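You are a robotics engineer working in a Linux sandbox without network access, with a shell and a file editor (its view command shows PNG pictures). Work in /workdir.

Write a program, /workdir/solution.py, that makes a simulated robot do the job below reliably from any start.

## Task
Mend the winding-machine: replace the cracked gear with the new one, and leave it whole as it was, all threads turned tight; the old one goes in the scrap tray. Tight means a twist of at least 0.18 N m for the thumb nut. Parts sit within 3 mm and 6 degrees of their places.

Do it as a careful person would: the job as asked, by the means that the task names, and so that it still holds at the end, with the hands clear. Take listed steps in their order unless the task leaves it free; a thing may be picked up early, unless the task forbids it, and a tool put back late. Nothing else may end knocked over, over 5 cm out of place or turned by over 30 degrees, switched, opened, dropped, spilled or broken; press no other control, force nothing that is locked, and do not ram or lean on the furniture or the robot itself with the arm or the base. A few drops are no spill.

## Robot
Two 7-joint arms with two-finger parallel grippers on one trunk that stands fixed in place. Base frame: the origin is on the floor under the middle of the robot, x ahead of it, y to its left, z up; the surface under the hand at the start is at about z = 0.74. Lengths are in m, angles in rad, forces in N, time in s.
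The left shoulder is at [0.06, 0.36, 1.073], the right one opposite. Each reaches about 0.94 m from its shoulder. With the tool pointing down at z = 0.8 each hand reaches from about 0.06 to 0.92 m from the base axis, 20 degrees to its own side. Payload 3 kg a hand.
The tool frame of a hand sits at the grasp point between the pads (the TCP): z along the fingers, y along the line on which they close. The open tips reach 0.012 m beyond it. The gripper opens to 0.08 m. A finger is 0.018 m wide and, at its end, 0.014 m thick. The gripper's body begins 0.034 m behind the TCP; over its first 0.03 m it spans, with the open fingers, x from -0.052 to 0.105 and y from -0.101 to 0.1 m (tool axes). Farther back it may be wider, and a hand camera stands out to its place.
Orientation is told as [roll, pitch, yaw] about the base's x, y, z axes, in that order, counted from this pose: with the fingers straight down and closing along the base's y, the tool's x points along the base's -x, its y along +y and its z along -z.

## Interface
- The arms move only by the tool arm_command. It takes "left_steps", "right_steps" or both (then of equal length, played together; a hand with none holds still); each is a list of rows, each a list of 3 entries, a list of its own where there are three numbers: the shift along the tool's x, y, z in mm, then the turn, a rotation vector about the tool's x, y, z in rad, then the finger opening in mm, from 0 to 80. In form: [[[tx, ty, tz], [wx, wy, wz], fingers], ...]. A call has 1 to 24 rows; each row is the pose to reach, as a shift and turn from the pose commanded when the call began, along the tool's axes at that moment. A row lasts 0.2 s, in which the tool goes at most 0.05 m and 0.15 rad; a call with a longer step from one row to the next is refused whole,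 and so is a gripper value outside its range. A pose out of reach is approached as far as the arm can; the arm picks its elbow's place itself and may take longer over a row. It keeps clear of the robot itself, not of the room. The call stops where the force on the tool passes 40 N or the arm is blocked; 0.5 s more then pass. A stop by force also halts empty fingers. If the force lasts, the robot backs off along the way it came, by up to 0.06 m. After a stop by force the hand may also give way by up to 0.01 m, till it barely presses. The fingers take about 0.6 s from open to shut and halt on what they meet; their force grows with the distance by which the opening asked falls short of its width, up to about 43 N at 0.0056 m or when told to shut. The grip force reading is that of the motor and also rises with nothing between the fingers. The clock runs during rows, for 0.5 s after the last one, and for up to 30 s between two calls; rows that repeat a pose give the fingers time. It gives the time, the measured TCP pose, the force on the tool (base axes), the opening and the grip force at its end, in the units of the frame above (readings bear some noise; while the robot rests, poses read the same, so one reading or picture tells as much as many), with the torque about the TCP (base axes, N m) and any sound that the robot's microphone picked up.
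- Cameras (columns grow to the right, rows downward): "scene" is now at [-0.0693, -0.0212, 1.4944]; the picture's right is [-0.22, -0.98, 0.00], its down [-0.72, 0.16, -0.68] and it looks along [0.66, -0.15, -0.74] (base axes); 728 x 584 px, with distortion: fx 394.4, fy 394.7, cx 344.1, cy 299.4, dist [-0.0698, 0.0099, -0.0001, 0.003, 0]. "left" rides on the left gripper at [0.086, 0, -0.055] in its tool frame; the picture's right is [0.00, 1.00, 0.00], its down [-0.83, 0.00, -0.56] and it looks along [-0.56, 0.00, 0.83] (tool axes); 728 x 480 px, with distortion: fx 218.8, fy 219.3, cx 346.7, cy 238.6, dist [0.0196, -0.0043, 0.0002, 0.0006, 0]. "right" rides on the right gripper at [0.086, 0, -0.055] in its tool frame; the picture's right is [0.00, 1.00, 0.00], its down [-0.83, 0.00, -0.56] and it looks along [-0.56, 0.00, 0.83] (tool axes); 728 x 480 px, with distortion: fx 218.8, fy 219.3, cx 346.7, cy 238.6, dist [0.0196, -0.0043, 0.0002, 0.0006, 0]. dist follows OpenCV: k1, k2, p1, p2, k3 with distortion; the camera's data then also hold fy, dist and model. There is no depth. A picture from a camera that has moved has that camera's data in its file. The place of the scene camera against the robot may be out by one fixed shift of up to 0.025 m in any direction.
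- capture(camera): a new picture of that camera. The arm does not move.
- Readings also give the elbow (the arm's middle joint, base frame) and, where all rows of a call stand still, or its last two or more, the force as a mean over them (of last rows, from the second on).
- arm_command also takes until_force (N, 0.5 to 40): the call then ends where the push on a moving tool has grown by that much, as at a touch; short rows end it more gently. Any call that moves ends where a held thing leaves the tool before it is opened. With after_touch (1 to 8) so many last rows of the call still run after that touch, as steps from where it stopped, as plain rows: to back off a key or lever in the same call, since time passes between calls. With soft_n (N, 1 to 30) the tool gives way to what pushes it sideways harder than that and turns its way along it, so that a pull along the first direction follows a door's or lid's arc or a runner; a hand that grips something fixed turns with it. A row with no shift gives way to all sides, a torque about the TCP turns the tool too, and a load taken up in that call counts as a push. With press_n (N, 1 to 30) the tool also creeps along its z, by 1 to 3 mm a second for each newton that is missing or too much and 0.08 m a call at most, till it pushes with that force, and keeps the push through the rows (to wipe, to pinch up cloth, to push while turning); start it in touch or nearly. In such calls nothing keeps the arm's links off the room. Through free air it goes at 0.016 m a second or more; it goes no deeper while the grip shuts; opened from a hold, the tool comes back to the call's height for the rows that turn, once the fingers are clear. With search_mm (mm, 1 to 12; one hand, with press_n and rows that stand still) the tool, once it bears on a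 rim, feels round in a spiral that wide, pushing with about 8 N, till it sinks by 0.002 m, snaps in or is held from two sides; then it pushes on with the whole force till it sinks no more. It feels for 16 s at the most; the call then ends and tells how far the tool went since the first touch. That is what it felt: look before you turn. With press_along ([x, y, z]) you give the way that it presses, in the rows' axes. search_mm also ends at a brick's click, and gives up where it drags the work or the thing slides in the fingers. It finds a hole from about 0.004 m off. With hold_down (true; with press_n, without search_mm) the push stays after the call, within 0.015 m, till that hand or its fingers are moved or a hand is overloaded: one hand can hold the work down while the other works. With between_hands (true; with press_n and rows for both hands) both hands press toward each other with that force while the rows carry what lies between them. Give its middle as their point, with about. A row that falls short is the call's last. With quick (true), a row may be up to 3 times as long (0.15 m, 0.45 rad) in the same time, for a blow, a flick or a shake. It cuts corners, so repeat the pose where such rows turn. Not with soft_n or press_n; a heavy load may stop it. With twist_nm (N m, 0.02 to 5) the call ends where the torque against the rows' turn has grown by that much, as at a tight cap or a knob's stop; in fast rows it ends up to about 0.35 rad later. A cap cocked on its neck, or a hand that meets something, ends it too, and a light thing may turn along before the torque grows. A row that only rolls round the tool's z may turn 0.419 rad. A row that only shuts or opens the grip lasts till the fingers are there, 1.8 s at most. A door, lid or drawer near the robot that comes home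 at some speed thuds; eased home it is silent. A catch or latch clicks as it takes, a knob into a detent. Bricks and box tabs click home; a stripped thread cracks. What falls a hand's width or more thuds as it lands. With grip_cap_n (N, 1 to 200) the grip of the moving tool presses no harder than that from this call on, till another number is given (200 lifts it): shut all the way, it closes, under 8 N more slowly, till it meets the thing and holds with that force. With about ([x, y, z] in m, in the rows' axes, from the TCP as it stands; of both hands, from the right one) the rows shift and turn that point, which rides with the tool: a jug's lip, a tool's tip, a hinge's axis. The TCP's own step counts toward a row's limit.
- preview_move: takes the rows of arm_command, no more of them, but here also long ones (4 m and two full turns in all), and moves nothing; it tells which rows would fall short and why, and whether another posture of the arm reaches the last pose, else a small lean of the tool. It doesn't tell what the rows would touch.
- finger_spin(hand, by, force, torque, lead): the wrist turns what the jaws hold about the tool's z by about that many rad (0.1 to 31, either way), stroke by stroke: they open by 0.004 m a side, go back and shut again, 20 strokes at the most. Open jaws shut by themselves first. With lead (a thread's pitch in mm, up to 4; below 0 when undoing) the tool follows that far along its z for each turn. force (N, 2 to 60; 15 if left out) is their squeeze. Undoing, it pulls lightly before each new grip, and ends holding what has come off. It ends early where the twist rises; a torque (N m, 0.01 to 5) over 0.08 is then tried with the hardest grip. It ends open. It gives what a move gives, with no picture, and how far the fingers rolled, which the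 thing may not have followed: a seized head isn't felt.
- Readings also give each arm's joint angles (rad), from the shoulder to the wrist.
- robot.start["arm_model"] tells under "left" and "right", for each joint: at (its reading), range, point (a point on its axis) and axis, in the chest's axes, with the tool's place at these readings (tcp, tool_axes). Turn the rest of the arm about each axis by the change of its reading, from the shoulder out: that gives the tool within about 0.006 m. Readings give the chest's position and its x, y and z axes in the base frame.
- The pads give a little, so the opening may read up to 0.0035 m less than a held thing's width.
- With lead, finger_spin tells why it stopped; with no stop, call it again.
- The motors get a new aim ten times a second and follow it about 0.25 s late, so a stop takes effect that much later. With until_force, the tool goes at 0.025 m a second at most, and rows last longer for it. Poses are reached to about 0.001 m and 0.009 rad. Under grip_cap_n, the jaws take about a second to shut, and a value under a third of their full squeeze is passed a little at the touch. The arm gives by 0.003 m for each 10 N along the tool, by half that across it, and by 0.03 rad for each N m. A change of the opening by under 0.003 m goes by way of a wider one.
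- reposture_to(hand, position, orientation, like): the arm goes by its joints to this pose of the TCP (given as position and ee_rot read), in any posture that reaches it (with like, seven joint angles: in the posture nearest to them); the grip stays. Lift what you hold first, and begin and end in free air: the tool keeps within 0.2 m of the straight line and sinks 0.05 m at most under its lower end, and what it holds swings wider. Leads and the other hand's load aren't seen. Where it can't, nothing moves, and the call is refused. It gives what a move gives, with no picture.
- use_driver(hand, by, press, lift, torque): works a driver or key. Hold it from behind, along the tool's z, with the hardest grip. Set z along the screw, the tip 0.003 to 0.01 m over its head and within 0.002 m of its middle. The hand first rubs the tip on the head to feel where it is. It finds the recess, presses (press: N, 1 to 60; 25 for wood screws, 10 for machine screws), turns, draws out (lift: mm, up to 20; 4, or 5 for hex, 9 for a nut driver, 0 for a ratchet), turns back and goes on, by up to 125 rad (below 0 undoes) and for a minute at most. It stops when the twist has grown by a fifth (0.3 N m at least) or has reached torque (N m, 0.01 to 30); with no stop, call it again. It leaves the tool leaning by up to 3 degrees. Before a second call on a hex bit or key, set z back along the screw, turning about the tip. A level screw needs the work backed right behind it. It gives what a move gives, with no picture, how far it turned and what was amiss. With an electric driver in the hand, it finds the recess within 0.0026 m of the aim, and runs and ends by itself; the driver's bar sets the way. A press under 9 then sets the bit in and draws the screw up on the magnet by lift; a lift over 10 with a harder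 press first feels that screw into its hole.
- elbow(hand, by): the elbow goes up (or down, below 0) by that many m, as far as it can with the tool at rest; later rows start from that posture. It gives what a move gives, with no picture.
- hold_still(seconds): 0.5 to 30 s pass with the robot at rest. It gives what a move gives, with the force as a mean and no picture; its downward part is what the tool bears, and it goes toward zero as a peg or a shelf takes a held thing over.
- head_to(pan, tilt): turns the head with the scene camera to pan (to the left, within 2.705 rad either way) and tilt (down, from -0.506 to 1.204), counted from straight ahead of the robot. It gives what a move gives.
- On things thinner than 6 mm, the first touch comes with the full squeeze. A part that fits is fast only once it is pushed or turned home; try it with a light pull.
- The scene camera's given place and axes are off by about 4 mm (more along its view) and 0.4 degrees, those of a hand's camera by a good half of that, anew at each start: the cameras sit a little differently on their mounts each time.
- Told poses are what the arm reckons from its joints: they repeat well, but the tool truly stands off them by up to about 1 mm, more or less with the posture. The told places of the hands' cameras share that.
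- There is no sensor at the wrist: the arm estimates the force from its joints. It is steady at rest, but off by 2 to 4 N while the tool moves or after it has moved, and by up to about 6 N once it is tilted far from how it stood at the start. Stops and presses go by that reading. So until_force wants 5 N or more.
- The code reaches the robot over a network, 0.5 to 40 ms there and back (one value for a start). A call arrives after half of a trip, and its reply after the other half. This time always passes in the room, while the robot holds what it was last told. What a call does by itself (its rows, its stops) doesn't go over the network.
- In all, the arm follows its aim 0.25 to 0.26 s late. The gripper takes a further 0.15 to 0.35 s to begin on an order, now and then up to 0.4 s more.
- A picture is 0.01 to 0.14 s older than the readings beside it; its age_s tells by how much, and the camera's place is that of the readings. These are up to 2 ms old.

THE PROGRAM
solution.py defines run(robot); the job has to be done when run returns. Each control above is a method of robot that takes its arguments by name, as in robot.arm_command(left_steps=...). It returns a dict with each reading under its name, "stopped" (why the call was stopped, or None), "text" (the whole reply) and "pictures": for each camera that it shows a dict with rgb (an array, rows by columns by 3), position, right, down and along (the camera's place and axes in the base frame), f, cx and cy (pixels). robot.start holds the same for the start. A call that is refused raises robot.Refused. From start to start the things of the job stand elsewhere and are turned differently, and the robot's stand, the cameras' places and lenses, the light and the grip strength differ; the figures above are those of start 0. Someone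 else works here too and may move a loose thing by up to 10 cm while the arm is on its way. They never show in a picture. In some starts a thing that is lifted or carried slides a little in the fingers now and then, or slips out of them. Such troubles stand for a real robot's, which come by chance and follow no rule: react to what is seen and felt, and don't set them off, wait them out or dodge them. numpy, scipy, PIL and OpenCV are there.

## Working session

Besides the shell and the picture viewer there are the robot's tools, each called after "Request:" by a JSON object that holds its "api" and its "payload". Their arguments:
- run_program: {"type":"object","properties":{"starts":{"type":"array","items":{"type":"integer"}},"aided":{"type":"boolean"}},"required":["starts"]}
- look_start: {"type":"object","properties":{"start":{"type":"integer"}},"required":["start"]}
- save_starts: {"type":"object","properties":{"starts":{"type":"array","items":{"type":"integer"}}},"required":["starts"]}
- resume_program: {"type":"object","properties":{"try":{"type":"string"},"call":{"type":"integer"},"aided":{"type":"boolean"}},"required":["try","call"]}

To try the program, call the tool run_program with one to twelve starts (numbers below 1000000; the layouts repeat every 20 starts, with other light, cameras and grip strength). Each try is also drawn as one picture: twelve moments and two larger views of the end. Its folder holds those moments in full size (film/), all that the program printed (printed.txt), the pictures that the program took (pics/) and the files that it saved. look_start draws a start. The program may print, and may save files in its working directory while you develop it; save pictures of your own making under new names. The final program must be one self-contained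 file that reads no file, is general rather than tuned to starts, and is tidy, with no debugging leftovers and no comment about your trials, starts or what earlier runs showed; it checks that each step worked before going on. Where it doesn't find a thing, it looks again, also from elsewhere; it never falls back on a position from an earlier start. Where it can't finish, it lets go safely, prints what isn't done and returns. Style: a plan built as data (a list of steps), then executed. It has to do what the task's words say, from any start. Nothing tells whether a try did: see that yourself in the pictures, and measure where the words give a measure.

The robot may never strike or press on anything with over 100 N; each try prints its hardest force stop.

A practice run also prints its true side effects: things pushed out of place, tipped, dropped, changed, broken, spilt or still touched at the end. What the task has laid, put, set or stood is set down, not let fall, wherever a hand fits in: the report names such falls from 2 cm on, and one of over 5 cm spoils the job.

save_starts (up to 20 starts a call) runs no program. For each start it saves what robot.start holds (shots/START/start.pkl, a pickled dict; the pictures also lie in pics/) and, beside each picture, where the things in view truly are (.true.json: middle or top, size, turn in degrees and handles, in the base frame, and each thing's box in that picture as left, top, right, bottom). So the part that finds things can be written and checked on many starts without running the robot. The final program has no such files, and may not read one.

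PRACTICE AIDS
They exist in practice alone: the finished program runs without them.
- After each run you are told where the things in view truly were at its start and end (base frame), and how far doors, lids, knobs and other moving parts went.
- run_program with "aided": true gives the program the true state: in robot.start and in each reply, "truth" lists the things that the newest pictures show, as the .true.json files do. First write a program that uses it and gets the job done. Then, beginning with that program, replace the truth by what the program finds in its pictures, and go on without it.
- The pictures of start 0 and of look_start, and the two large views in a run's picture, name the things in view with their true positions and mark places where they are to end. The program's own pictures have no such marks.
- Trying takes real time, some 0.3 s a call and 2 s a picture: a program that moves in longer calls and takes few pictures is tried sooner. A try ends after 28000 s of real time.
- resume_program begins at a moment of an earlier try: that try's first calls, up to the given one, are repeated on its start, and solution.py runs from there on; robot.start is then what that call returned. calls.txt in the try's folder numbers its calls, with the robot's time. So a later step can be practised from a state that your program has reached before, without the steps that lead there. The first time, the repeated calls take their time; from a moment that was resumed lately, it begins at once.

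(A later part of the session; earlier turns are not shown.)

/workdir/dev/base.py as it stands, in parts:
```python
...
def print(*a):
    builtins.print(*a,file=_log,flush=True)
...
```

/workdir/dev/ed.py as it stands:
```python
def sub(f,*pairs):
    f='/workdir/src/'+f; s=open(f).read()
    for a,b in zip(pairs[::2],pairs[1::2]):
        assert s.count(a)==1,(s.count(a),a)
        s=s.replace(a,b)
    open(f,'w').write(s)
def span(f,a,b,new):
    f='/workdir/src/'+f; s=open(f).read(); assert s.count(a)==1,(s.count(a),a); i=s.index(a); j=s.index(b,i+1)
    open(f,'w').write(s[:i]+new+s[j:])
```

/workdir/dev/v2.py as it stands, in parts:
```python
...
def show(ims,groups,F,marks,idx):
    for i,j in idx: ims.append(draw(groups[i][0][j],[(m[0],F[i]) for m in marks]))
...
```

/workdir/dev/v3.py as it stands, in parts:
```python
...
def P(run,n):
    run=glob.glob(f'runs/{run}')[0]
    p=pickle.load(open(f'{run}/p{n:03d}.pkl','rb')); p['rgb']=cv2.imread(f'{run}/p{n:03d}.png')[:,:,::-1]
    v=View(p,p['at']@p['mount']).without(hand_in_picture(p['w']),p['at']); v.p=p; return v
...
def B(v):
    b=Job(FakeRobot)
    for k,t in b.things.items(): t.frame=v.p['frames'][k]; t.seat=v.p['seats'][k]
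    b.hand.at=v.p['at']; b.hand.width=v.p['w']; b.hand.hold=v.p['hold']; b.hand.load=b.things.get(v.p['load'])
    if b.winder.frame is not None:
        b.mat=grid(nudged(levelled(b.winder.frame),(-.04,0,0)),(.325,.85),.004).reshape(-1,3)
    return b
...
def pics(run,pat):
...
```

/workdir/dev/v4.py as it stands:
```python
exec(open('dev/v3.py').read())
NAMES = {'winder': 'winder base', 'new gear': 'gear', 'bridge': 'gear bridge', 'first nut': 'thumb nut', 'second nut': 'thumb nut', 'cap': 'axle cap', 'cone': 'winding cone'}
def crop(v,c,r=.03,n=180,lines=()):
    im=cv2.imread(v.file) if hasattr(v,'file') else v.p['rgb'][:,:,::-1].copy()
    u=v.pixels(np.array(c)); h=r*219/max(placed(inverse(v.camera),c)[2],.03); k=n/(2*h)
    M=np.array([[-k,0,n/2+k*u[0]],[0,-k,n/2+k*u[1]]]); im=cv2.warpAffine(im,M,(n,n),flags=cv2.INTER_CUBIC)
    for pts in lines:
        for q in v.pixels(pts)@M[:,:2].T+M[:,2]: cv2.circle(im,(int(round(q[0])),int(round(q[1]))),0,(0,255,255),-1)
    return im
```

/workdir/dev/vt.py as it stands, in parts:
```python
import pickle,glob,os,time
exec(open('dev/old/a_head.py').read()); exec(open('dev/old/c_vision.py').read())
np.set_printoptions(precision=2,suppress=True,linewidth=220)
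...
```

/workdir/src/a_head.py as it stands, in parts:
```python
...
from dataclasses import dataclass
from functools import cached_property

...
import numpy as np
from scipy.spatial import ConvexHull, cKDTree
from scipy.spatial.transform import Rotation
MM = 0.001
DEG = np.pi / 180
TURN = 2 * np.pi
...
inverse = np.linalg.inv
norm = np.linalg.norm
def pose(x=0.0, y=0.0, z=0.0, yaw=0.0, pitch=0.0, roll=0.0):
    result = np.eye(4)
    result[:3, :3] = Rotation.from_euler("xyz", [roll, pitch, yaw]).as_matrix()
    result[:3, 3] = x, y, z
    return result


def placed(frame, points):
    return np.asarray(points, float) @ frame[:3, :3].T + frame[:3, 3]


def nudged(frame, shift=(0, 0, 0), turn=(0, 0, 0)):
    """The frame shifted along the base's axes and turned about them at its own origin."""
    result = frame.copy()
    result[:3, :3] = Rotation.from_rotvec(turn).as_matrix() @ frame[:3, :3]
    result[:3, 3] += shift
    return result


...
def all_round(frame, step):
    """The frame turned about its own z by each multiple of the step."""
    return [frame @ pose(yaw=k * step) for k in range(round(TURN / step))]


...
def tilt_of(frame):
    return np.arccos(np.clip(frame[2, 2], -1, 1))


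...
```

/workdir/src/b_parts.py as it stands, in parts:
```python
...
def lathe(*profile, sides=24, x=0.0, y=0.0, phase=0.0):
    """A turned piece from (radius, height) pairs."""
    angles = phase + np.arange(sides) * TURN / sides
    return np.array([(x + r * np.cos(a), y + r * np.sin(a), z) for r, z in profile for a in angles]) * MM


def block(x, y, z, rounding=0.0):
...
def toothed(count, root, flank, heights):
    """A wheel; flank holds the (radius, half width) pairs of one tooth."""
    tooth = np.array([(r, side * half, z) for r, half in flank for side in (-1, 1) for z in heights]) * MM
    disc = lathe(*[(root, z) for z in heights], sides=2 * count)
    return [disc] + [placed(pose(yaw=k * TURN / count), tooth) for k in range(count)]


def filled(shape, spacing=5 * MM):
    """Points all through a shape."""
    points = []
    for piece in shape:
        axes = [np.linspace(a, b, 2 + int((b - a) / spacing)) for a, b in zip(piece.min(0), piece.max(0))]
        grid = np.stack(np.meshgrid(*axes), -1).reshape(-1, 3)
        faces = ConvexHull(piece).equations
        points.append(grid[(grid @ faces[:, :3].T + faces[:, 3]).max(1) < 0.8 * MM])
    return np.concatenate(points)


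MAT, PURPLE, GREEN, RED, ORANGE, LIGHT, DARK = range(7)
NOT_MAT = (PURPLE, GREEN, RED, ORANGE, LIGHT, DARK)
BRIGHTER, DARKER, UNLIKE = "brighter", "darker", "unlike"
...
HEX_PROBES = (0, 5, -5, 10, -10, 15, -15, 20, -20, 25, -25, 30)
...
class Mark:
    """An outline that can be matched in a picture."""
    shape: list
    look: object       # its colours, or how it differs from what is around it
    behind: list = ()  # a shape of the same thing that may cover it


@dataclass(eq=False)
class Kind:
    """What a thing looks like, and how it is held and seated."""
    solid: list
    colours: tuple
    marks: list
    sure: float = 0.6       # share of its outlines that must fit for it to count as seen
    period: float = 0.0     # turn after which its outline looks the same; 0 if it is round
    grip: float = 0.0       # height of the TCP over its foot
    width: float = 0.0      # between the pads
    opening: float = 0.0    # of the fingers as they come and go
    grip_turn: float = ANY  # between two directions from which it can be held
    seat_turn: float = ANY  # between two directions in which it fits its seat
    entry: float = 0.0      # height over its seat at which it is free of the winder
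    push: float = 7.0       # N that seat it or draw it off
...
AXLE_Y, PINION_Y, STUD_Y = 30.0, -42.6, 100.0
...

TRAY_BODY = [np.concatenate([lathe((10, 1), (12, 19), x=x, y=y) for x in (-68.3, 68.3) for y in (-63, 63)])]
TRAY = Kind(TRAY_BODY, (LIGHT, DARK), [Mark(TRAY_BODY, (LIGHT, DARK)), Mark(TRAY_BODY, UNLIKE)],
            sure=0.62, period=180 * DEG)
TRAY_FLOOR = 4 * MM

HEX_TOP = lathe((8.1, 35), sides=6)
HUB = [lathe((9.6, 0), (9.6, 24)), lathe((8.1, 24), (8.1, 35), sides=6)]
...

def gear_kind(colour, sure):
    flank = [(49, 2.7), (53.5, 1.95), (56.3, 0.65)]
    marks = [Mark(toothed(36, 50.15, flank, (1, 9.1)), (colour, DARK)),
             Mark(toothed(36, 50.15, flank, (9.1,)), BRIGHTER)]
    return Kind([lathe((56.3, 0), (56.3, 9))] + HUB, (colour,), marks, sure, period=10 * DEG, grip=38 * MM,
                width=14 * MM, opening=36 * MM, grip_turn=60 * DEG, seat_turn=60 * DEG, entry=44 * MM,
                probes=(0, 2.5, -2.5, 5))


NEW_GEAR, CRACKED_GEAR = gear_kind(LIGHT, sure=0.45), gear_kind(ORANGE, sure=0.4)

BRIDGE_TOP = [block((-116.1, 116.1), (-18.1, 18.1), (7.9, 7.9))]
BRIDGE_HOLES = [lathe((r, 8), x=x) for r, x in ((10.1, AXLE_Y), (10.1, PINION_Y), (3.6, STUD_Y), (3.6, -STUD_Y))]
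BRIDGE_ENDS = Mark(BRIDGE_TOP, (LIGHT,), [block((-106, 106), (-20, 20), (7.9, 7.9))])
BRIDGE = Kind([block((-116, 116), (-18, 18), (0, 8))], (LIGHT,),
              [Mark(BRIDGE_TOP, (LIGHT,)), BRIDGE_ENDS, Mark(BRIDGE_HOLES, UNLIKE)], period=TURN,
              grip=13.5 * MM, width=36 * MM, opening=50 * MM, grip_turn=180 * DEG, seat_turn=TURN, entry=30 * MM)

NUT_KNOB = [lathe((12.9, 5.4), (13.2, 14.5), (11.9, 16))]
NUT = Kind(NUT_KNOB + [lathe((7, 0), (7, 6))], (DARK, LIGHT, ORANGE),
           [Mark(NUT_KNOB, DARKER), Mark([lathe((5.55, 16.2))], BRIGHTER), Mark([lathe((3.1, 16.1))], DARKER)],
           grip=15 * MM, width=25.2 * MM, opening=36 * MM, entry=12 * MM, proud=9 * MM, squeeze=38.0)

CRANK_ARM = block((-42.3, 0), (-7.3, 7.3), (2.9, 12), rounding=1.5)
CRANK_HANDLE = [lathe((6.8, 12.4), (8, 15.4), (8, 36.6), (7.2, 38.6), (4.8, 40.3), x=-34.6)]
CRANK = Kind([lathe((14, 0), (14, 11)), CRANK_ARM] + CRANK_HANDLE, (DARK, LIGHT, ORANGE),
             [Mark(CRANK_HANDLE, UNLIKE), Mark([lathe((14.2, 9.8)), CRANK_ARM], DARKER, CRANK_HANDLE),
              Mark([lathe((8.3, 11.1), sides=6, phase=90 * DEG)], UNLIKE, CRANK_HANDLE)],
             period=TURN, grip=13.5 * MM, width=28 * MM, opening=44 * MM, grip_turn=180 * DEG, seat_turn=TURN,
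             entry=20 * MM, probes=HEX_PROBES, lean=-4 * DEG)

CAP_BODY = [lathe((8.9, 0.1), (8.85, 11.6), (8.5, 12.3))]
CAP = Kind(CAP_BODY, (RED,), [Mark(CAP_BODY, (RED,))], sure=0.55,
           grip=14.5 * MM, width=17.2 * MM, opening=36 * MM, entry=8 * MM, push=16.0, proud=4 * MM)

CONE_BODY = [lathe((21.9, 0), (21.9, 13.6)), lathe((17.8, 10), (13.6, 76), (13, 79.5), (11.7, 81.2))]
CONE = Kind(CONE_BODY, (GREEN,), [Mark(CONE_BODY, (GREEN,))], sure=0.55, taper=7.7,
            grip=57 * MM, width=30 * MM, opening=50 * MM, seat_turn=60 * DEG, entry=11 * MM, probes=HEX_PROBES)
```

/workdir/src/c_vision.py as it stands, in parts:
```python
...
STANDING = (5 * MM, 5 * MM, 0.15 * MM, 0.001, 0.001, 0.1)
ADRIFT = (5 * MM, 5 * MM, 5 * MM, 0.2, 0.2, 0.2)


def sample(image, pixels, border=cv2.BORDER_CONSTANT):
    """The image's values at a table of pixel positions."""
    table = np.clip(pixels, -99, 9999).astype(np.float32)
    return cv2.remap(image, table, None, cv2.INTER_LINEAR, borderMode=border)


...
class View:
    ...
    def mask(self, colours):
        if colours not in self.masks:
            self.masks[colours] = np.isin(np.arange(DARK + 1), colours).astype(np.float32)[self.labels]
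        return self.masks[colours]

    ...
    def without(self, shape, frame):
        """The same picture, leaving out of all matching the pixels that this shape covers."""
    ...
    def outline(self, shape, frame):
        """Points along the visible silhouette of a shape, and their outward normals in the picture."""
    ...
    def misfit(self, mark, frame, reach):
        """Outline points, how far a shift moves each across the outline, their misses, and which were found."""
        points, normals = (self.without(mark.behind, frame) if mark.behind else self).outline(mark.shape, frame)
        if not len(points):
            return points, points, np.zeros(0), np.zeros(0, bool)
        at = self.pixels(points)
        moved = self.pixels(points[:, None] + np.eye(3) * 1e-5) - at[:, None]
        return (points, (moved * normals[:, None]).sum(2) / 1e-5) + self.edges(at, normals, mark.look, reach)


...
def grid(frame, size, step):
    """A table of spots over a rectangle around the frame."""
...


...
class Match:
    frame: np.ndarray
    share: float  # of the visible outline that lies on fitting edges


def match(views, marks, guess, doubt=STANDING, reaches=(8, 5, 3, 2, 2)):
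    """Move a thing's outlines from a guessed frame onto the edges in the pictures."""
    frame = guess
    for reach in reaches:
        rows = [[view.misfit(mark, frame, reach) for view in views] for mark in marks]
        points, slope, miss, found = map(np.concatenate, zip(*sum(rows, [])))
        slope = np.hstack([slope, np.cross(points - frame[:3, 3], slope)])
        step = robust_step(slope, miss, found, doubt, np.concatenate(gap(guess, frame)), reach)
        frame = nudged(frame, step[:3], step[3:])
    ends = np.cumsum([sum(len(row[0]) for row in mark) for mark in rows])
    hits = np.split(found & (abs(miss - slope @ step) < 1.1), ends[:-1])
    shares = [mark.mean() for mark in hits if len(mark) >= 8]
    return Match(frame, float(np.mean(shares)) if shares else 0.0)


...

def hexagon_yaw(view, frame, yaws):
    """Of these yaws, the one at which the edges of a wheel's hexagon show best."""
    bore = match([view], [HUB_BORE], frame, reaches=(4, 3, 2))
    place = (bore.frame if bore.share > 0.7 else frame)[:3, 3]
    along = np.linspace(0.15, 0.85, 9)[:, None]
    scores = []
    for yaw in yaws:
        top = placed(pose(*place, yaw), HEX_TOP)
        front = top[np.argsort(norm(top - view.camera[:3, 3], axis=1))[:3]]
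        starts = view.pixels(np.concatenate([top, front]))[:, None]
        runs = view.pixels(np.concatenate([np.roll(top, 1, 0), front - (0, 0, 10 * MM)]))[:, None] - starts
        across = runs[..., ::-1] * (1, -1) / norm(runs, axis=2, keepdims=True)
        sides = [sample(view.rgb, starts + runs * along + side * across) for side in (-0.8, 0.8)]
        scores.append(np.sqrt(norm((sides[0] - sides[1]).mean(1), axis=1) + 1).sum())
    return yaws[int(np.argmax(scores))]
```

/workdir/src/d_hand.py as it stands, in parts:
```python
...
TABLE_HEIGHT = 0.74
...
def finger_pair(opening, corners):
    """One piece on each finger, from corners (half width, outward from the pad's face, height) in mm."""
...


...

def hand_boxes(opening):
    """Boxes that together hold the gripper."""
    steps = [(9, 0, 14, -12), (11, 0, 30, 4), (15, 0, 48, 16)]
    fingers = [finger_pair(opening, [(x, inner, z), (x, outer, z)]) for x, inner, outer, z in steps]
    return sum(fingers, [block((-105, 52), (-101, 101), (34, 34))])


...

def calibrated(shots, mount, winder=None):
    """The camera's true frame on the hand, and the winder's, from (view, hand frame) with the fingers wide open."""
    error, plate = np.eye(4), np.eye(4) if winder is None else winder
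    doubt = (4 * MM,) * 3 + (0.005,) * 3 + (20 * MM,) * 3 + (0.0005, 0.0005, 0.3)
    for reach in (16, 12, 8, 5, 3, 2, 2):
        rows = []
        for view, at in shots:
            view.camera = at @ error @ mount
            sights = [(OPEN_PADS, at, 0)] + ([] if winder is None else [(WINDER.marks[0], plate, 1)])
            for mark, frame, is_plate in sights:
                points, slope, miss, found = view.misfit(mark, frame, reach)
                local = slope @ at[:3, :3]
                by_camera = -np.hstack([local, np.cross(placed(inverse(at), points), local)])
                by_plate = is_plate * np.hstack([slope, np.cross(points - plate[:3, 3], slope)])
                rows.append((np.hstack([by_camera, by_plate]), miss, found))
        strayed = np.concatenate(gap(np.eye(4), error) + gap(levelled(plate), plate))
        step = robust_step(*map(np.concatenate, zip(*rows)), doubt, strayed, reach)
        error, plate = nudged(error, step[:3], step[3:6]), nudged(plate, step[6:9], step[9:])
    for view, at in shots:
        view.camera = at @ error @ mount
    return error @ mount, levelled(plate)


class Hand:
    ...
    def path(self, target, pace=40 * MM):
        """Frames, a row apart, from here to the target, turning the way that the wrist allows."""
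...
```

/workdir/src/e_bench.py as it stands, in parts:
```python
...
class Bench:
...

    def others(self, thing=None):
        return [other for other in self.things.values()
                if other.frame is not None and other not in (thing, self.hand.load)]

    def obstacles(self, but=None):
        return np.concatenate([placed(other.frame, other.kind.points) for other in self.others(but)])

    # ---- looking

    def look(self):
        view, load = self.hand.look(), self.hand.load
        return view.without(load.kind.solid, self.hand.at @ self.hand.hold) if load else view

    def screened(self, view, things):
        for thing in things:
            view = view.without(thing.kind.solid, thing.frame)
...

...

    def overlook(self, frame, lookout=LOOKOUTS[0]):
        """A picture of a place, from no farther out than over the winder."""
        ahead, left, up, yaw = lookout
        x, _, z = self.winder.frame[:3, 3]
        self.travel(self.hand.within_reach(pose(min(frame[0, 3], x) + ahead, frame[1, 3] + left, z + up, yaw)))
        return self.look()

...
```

View /workdir/v/c.png

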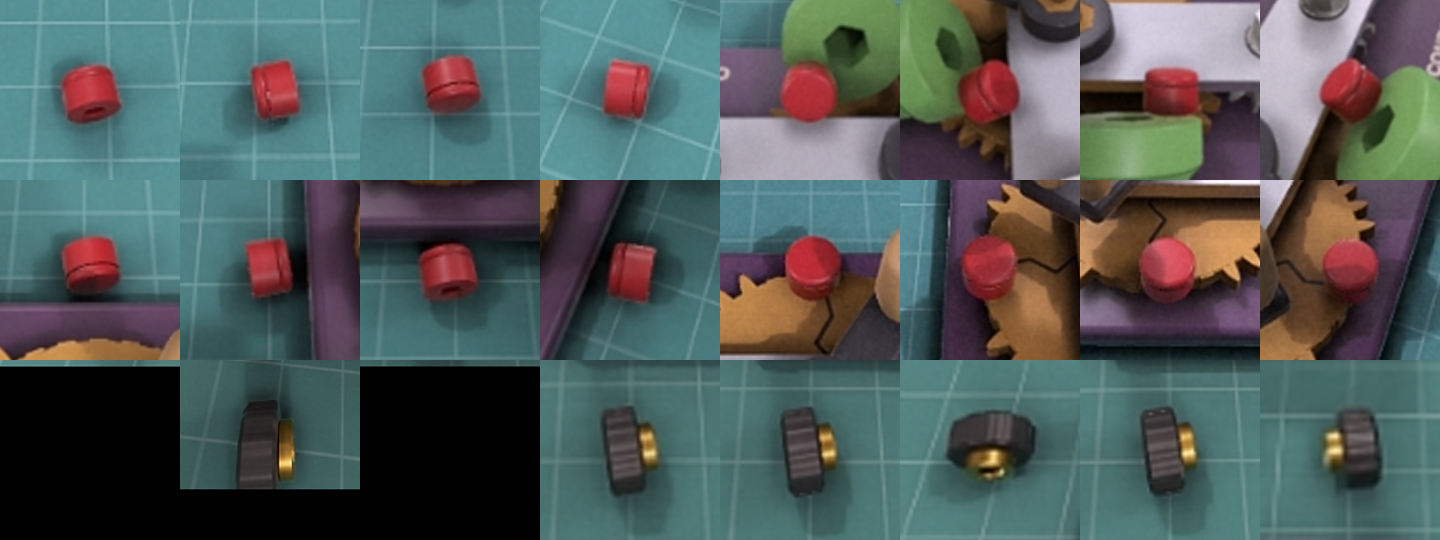

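```bash
cd /workdir && cp -r src dev/old/src_013 && cat > /tmp/e.py <<'E'
exec(open('dev/ed.py').read())
span('b_parts.py','def filled(','MAT, PURPLE','''def filled(shape, spacing=3 * MM):
    """Points all through a shape."""
    points = list(shape)
    for piece in shape:
        axes = [np.linspace(a, b, 2 + int((b - a) / spacing)) for a, b in zip(piece.min(0), piece.max(0))]
        spots = np.stack(np.meshgrid(*axes), -1).reshape(-1, 3)
        faces = ConvexHull(piece).equations
        points.append(spots[(spots @ faces[:, :3].T + faces[:, 3]).max(1) < 0.5 * MM])
    return np.concatenate(points)


def across(width, x=0.0, y=0.0, z=0.0, step=15 * DEG, roll=0.0):
    """Ways to pinch a thing at a point: its width there, and frames with y along the closing line."""
    return [(width * MM, frame) for frame in all_round(pose(x * MM, y * MM, z * MM, roll=roll), step)]


''')
sub('b_parts.py',
"    behind: list = ()  # a shape of the same thing that may cover it\n",
"    behind: list = ()  # a shape of the same thing that may cover it\n    side: int = 0      # 1 if it shows only from over the thing's top, -1 only from under its foot\n",
"    sure: float = 0.6 ","    fallen: list = ()       # marks that serve however it lies\n    pinches: list = ()      # where it can be picked up however it lies\n    sure: float = 0.6 ")
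span('b_parts.py','TRAY_BODY = ','TRAY_FLOOR','''TRAY_BODY = [np.concatenate([lathe((10, 1), (12, 19), x=x, y=y) for x in (-68.3, 68.3) for y in (-63, 63)])]
TRAY_WALLS = ([block(x, (-75, 75), (0, 20)) for x in ((-80, -75), (75, 80))]
              + [block((-80, 80), y, (0, 20)) for y in ((-75, -70), (70, 75))])
TRAY = Kind(TRAY_WALLS + [block((-78, 78), (-73, 73), (2, 4))], (LIGHT, DARK),
            [Mark(TRAY_BODY, (LIGHT, DARK)), Mark(TRAY_BODY, UNLIKE)], sure=0.62, period=180 * DEG)
''')
s=open('src/b_parts.py').read(); s=s[:s.index('def gear_kind')]+'''def gear_kind(colour, sure):
    flank = [(49, 2.7), (53.5, 1.95), (56.3, 0.65)]
    marks = [Mark(toothed(36, 50.15, flank, (1, 9.1)), (colour, DARK)),
             Mark(toothed(36, 50.15, flank, (9.1,)), BRIGHTER, side=1)]
    return Kind([lathe((56.3, 0), (56.3, 9))] + HUB, (colour,), marks, fallen=marks, pinches=across(15, z=33),
                sure=sure, period=10 * DEG, grip=38 * MM, width=14 * MM, opening=36 * MM, grip_turn=60 * DEG,
                seat_turn=60 * DEG, entry=44 * MM, probes=(0, 2.5, -2.5, 5))


NEW_GEAR, CRACKED_GEAR = gear_kind(LIGHT, sure=0.45), gear_kind(ORANGE, sure=0.4)


def bridge_face(z, side):
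    face = [block((-116.1, 116.1), (-18.1, 18.1), (z, z))]
    holes = [lathe((r, z), x=x) for r, x in ((10.1, AXLE_Y), (10.1, PINION_Y), (3.6, STUD_Y), (3.6, -STUD_Y))]
    ends = Mark(face, (LIGHT,), [block((-106, 106), (-20, 20), (z, z))], side)
    return [Mark(face, (LIGHT,), side=side), ends, Mark(holes, UNLIKE, side=side)]


BRIDGE_BODY = [block((-116, 116), (-18, 18), (0, 8))]
BRIDGE_PINCHES = [across(width, x, y, 4, 180 * DEG, roll * DEG)
                  for x in (0, -70, 70) for width, y, roll in ((36, 0, 0), (8, -14, 90), (8, 14, 90))]
BRIDGE = Kind(BRIDGE_BODY, (LIGHT,), bridge_face(7.9, 1),
              fallen=[Mark(BRIDGE_BODY, (LIGHT, DARK)), bridge_face(7.9, 1)[2], bridge_face(0.1, -1)[2]],
              pinches=sum(BRIDGE_PINCHES, []), period=TURN, grip=13.5 * MM, width=36 * MM, opening=50 * MM,
              grip_turn=180 * DEG, seat_turn=TURN, entry=30 * MM)

NUT_KNOB, NUT_COLLAR = [lathe((12.9, 5.4), (13.2, 14.5), (11.9, 16))], [lathe((5.6, 0), (5.6, 5.4))]
NUT_MARKS = [Mark(NUT_KNOB, DARKER), Mark([lathe((5.55, 16.2))], BRIGHTER, side=1),
             Mark([lathe((3.1, 16.1))], DARKER, side=1)]
NUT = Kind(NUT_KNOB + NUT_COLLAR, (DARK, LIGHT, ORANGE), NUT_MARKS,
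           fallen=NUT_MARKS + [Mark(NUT_COLLAR, (ORANGE,), NUT_KNOB), Mark(NUT_COLLAR, (ORANGE,), side=-1),
                               Mark([lathe((3.1, 0))], DARKER, side=-1)],
           pinches=across(25.2, z=10.5), grip=15 * MM, width=25.2 * MM, opening=36 * MM, entry=12 * MM,
           proud=9 * MM, squeeze=38.0)

CRANK_ARM = block((-42.3, 0), (-7.3, 7.3), (2.9, 12), rounding=1.5)
CRANK_HANDLE = [lathe((6.8, 12.4), (8, 15.4), (8, 36.6), (7.2, 38.6), (4.8, 40.3), x=-34.6)]
CRANK_BODY = [lathe((14.2, 0), (14.2, 11)), CRANK_ARM]
CRANK = Kind(CRANK_BODY + CRANK_HANDLE, (DARK, LIGHT, ORANGE),
             [Mark(CRANK_HANDLE, UNLIKE), Mark([lathe((14.2, 9.8)), CRANK_ARM], DARKER, CRANK_HANDLE),
              Mark([lathe((8.3, 11.1), sides=6, phase=90 * DEG)], UNLIKE, CRANK_HANDLE)],
             fallen=[Mark(CRANK_HANDLE, UNLIKE), Mark(CRANK_HANDLE, (ORANGE,)), Mark(CRANK_BODY, DARKER, CRANK_HANDLE)],
             pinches=across(28, z=5.5, step=180 * DEG) + across(16, x=-34.6, z=28), period=TURN, grip=13.5 * MM,
             width=28 * MM, opening=44 * MM, grip_turn=180 * DEG, seat_turn=TURN, entry=20 * MM, probes=HEX_PROBES,
             lean=-4 * DEG)

CAP_BODY = [lathe((8.9, 0.1), (8.85, 11.6), (8.5, 12.3))]
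CAP_MARKS = [Mark(CAP_BODY, (RED,)), Mark([lathe((3, 0))], DARKER, side=-1)]
CAP = Kind(CAP_BODY, (RED,), CAP_MARKS, fallen=CAP_MARKS, pinches=across(17.2, z=6), sure=0.55,
           grip=14.5 * MM, width=17.2 * MM, opening=36 * MM, entry=8 * MM, push=16.0, proud=4 * MM)

CONE_BODY = [lathe((21.9, 0), (21.9, 13.6)), lathe((17.8, 10), (13.6, 76), (13, 79.5), (11.7, 81.2))]
CONE_MARKS = [Mark(CONE_BODY, (GREEN,))]
CONE = Kind(CONE_BODY, (GREEN,), CONE_MARKS, fallen=CONE_MARKS, pinches=across(30, z=57) + across(33, z=32),
            sure=0.55, grip=57 * MM, width=30 * MM, opening=50 * MM, seat_turn=60 * DEG, entry=11 * MM,
            probes=HEX_PROBES, taper=7.7)


'''
open('src/b_parts.py','w').write(s)
sub('c_vision.py',
"""        points, normals = (self.without(mark.behind, frame) if mark.behind else self).outline(mark.shape, frame)
        if not len(points):
""","""        points, eye = np.zeros((0, 3)), placed(inverse(frame), self.camera[:3, 3])
        if not mark.side or mark.side * eye[2] > 0.25 * norm(eye):
            points, normals = (self.without(mark.behind, frame) if mark.behind else self).outline(mark.shape, frame)
        if not len(points):
""",
"    share: float  # of the visible outline that lies on fitting edges\n",
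"    share: float   # of the visible outlines that lies on fitting edges\n    weight: float  # of the evidence: each outline that fits adds to it, each other one takes away\n",
"    return Match(frame, float(np.mean(shares)) if shares else 0.0)","    return Match(frame, sum(shares) / max(len(shares), 1), sum(shares) - 0.4 * len(shares))",
"def hexagon_yaw(",'''def tumbled_guesses(kind, evidence, corner, rng, count=1500):
    """Frames in any attitude at which the thing fills a lump in a block of evidence; the best first."""
    middle, reach = kind.points.mean(0), np.ptp(kind.points, axis=0) / 2 + 15 * MM
    shell = middle + rng.uniform(-1, 1, (4000, 3)) * reach
    shell = shell[abs(cKDTree(kind.points).query(shell)[0] - 7 * MM) < 2 * MM][:100]
    probes = np.concatenate([rng.permutation(kind.points)[:100], shell]) - middle

    def score(turns, places):
        cells = np.round((probes @ turns.transpose(0, 2, 1) + places[:, None] - corner) / VOXEL).astype(int)
        values = evidence.flat[np.ravel_multi_index(cells.T, evidence.shape, mode="clip")]
        return values[:100].mean(0) - 0.7 * values[100:].mean(0)

    odds = uniform_filter(evidence, 3).ravel().astype(float) ** 6 + 1e-12
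    places = corner + VOXEL * np.stack(np.unravel_index(rng.choice(odds.size, count, p=odds / odds.sum()),
                                                        evidence.shape), 1)
    turns = Rotation.from_quat(rng.normal(size=(count, 4))).as_matrix()
    scores = score(turns, places)
    for scale in np.geomspace(1, 0.05, 200):
        new_turns = turns @ Rotation.from_rotvec(rng.normal(0, 0.6 * scale, (count, 3))).as_matrix()
        new_places = places + rng.normal(0, 10 * MM * scale, (count, 3))
        new_scores = score(new_turns, new_places)
        better = new_scores > scores
        turns[better], places[better], scores[better] = new_turns[better], new_places[better], new_scores[better]
    kept = []
    for k in np.argsort(-scores):
        rivals = [j for j in kept if norm(places[j] - places[k]) < 20 * MM]
        if len(kept) < 40 and len(rivals) < 8:
            kept.append(k)
    return [nudged(pose(*places[k]), turn=Rotation.from_matrix(turns[k]).as_rotvec()) @ pose(*-middle) for k in kept]


def match_tumbled(views, kind, evidence, corner):
    """Like match, for a thing that may lie anywhere in a block of evidence, in any attitude."""
    def strongest(frames, reaches):
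        return max((match(views, kind.fallen, frame, ADRIFT, reaches) for frame in frames), key=lambda m: m.weight)

    middle = pose(*kind.points.mean(0))
    rolls = [np.eye(4)] + [middle @ nudged(np.eye(4), turn=axis * angle * DEG) @ inverse(middle)
                           for axis in np.eye(3) for angle in (-90, -25, 25, 90, 180)]
    found = strongest(tumbled_guesses(kind, evidence, corner, np.random.default_rng(0)), (10, 6, 4, 2))
    for _ in range(3):
        found = strongest([found.frame @ roll for roll in rolls], (8, 5, 3, 2, 2))
    return found


def hexagon_yaw(''',
"ADRIFT = (5 * MM, 5 * MM, 5 * MM, 0.2, 0.2, 0.2)\n","ADRIFT = (5 * MM, 5 * MM, 5 * MM, 0.3, 0.3, 0.3)\nVOXEL = 3 * MM\n")
sub('a_head.py',"from scipy.spatial import","from scipy.ndimage import uniform_filter\nfrom scipy.spatial import")
span('d_hand.py','def hand_boxes','def calibrated','''@lru_cache
def hand_points(opening):
    """Points all through the fingers, the gripper's body, its plug and its camera."""
    fingers = (finger_pair(opening, [(9, 0, -12), (9, 14, -12), (10, 0, 6), (10, 16, 6)])
               + finger_pair(opening, [(10, 4, 5), (10, 17, 4), (15, 18, 36), (15, 48, 36), (12, 40, 17)]))
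    body = [block((-33, 33), (-101, 101), (34, 100)), block((33, 52), (-101, 101), (44, 100)),
            block((-105, -33), (-50, 50), (54, 100)), block((-60, -33), (-50, 50), (40, 54))]
    return np.concatenate([filled(fingers), filled(body, 10 * MM)])


class Relief:
    """The height of what stands on each spot of the table, all things widened by a margin."""
    CELL, SIZE = 2 * MM, np.array([600, 1000])

    def __init__(self, points, margin):
        heights = np.full(self.SIZE, TABLE_HEIGHT)
        np.maximum.at(heights, self.cells(points), points[:, 2])
        width = 2 * round(margin / self.CELL) + 1
        self.heights = cv2.dilate(heights, cv2.getStructuringElement(cv2.MORPH_ELLIPSE, (width, width)))

    def cells(self, points):
        cells = np.round(points[:, :2] / self.CELL).astype(int) + (0, self.SIZE[1] // 2)
        return tuple(np.clip(cells, 0, self.SIZE - 1).T)

    def gaps(self, points):
        """How high each point is over what stands under it."""
        return points[:, 2] - self.heights[self.cells(points)]


''')
sub('a_head.py',"import cached_property","import cached_property, lru_cache")
span('e_bench.py','    def obstacles(','    # ---- looking','''    def relief(self, margin, but=None):
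        things = [placed(other.frame, other.kind.points) for other in self.others(but)]
        return Relief(np.concatenate([self.mat] + things), margin)

''')
sub('e_bench.py','    def overlook(','''    def spot_fallen(self, views, part, span):
        """The best match for a part in any attitude, within the span around where it is thought to be."""
        others, colours = self.others(part), part.kind.colours
        floor = grid(pose(*part.frame[:2, 3], TABLE_HEIGHT), (span, span), VOXEL).transpose(1, 0, 2)
        spots = floor[:, :, None] + np.arange(0, 0.13, VOXEL)[:, None] * (0, 0, 1)
        hits, seen = 0.0, 0.0
        for view in views:
            # A colour counts for little where another thing of that colour stands.
            alike = [self.screened(view, [other for other in others if c in other.kind.colours]) for c in colours]
            likeness = sum(view.mask((c,)) * (0.3 * view.visible + 0.7 * v.visible) for c, v in zip(colours, alike))
            pixels = view.pixels(spots.reshape(len(spots), -1, 3))
            hits, seen = hits + sample(likeness, pixels), seen + sample(view.visible, pixels)
        free = self.relief(2 * MM, but=part).gaps(spots.reshape(-1, 3)) > 0
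        near_mat = Relief(self.mat, 20 * MM if LIGHT in colours else 80 * MM).gaps(floor.reshape(-1, 3)) < -MM
        evidence = ((hits / np.maximum(seen, 2.5)).ravel() ** 2 * free).reshape(len(near_mat), -1) * near_mat[:, None]
        return match_tumbled(views, part.kind, evidence.reshape(spots.shape[:3]), spots[0, 0, 0])

    def overlook(''')
E
python3 /tmp/e.py && ./build.sh && head -5 dev/v2.py && cat > dev/t15.py <<'E'
exec(open('dev/v4.py').read())
import time,re,sys,os
def trial(r,ns,name,span,centre=None,show=None):
    V=[P(r,n) for n in ns]; b=B(V[0]); part=b.things[name]
    T=[t for v in V for t in v.p['truth'] if t['name']==NAMES.get(name,name) and 'centre' in t]
    if not T or T[-1]['centre'][2]<.7: return
    mid=np.mean([v.p['at'][:3,3] for v in V],0) if centre is None else centre
    t=min(T[::-1],key=lambda t:round(norm(np.array(t['centre'])[:2]-mid[:2]),1) if 'nut' in name else 0)
    part.frame=pose(*mid); t0=time.time(); m=b.spot_fallen(V,part,span)
    c=placed(m.frame,(part.kind.points.min(0)+part.kind.points.max(0))/2)
    print(r,name,span,'err',np.round((c-t['centre'])*1000,1),'tilt %.0f/%d'%(tilt_of(m.frame)/DEG,t['tilt']),'share %.2f w %.2f %.0fs'%(m.share,m.weight,time.time()-t0),flush=True)
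    if show is not None:
        R=np.ptp(part.kind.points,axis=0).max()*.6+.012
        show.append(np.hstack([crop(v,t['centre'],R,180,[v.misfit(k,m.frame,2)[0] for k in part.kind.fallen]) for v in V[-4:]]))
    return m
if __name__=='__main__':
  if sys.argv[1]=='real':
    S=[]
    trial('013_start26',[28,29,30,31,32,33],'second nut',.5,[.537,.036,.76],S)
    trial('013_start32',[36,37,38,39,40],'bridge',.5,[.46,-.15,.76],S)
    trial('013_start34',[40,41,42,43],'cracked gear',.5,[.71,.185,.76],S)
    trial('013_start37',[17,18,19,20],'crank',.5,[.675,-.14,.76],S)
    cv2.imwrite('v/c.png',np.vstack([np.hstack(S[:2]),np.hstack(S[2:])]))
  else:
    for d in sorted(glob.glob('runs/014_*')):
        r=os.path.basename(d)
        for name in sys.argv[2:]:
            ns=pics(r,'X %s %s'%(sys.argv[1],name))
            if len(ns)==4: trial(r,ns,name,.6 if sys.argv[1]=='far' else .16)
E
export OMP_NUM_THREADS=1 OPENBLAS_NUM_THREADS=1; (timeout 550 python3 dev/t15.py near cone cap crank > /tmp/near.txt 2>&1 &) ; timeout 500 python3 dev/t15.py real; sleep 100; cat /tmp/near.txt
```

```text
1290 solution.py
import pickle,glob,os,time,sys
for f in sorted(glob.glob('src/*.py')): exec(compile(open(f).read(),f,'exec'))
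np.set_printoptions(precision=2,suppress=True,linewidth=220)
RUNS=sorted(glob.glob('runs/00[69]_*'))
def load(run,f): return pickle.load(open(f'{run}/{f}.pkl','rb'))
013_start26 second nut 0.5 err [ 0.5 -0.2  0.9] tilt 97/90 share 0.79 w 1.16 7s
013_start32 bridge 0.5 err [ 0.1 -0.3  0.8] tilt 75/105 share 0.83 w 1.29 6s
013_start34 cracked gear 0.5 err [-2.5  0.4  1. ] tilt 13/12 share 0.62 w 0.44 22s
013_start37 crank 0.5 err [188.  -51.9 -45.9] tilt 83/42 share 0.36 w -0.13 6s
014_start0 cone 0.16 err [ 0.4 -0.3  1.2] tilt 99/98 share 0.94 w 0.54 4s
014_start0 cap 0.16 err [ 1.4 -0.1  0.4] tilt 89/90 share 0.94 w 1.07 3s
014_start0 crank 0.16 err [ 2.  -1.   0.8] tilt 4/4 share 0.83 w 1.29 5s
014_start1 cone 0.16 err [ 0.3 -0.5  0.7] tilt 122/122 share 0.89 w 0.49 5s
014_start1 cap 0.16 err [-0.  -0.4 -0.4] tilt 47/48 share 0.92 w 0.52 3s
014_start1 crank 0.16 err [ 1.3 -0.7  0.8] tilt 4/4 share 0.82 w 1.25 5s
014_start14 cone 0.16 err [-0.1 -0.4  0.1] tilt 63/63 share 0.90 w 0.50 4s
014_start14 cap 0.16 err [-0.3 -1.  -0.1] tilt 113/90 share 0.80 w 0.79 3s
014_start14 crank 0.16 err [ 0.3 -0.5  1. ] tilt 35/36 share 0.72 w 0.96 5s
014_start19 cap 0.16 err [-0.3  0.5 -0. ] tilt 97/90 share 0.76 w 0.72 3s
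014_start19 crank 0.16 err [ 0.5 -0.6  1.8] tilt 91/93 share 0.79 w 1.17 6s
014_start3 cone 0.16 err [-0.6  0.7 -0.3] tilt 97/98 share 0.88 w 0.48 4s
014_start3 cap 0.16 err [ 0.3 -0.1 -0.7] tilt 90/90 share 0.49 w 0.18 3s
014_start3 crank 0.16 err [ 0.7 -0.4 -0.5] tilt 3/4 share 0.90 w 1.51 6s
014_start5 cap 0.16 err [-1.2  0.   0.3] tilt 91/90 share 0.97 w 1.14 3s
014_start5 crank 0.16 err [-0.2  0.1  0.5] tilt 96/97 share 0.75 w 1.06 5s
014_start6 cone 0.16 err [-0.1  0.5  1.3] tilt 98/98 share 0.90 w 0.50 4s
014_start6 cap 0.16 err [0.6 0.7 1.1] tilt 1/0 share 0.92 w 0.52 3s
014_start6 crank 0.16 err [1.2 1.  0.7] tilt 4/4 share 0.81 w 1.23 5s
014_start7 cone 0.16 err [-0.5  0.3  0.5] tilt 73/73 share 0.92 w 0.52 4s
014_start7 cap 0.16 err [-0.8  0.7  1. ] tilt 91/90 share 0.82 w 0.85 3s
014_start7 crank 0.16 err [0.6 1.5 3.9] tilt 89/93 share 0.74 w 1.01 5s
014_start8 cone 0.16 err [ 0.1 -0.1  0.7] tilt 94/94 share 0.92 w 0.52 4s
014_start8 cap 0.16 err [-0.3  0.8  1. ] tilt 2/0 share 0.91 w 0.51 3s
014_start8 crank 0.16 err [ 0.1 -0.5  0.9] tilt 93/93 share 0.82 w 1.25 6s
014_start9 cap 0.16 err [-1.3  0.8 -0.6] tilt 95/90 share 0.79 w 0.77 3s
014_start9 crank 0.16 err [ 0.8  0.8 -0.1] tilt 4/4 share 0.92 w 1.55 6s
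```

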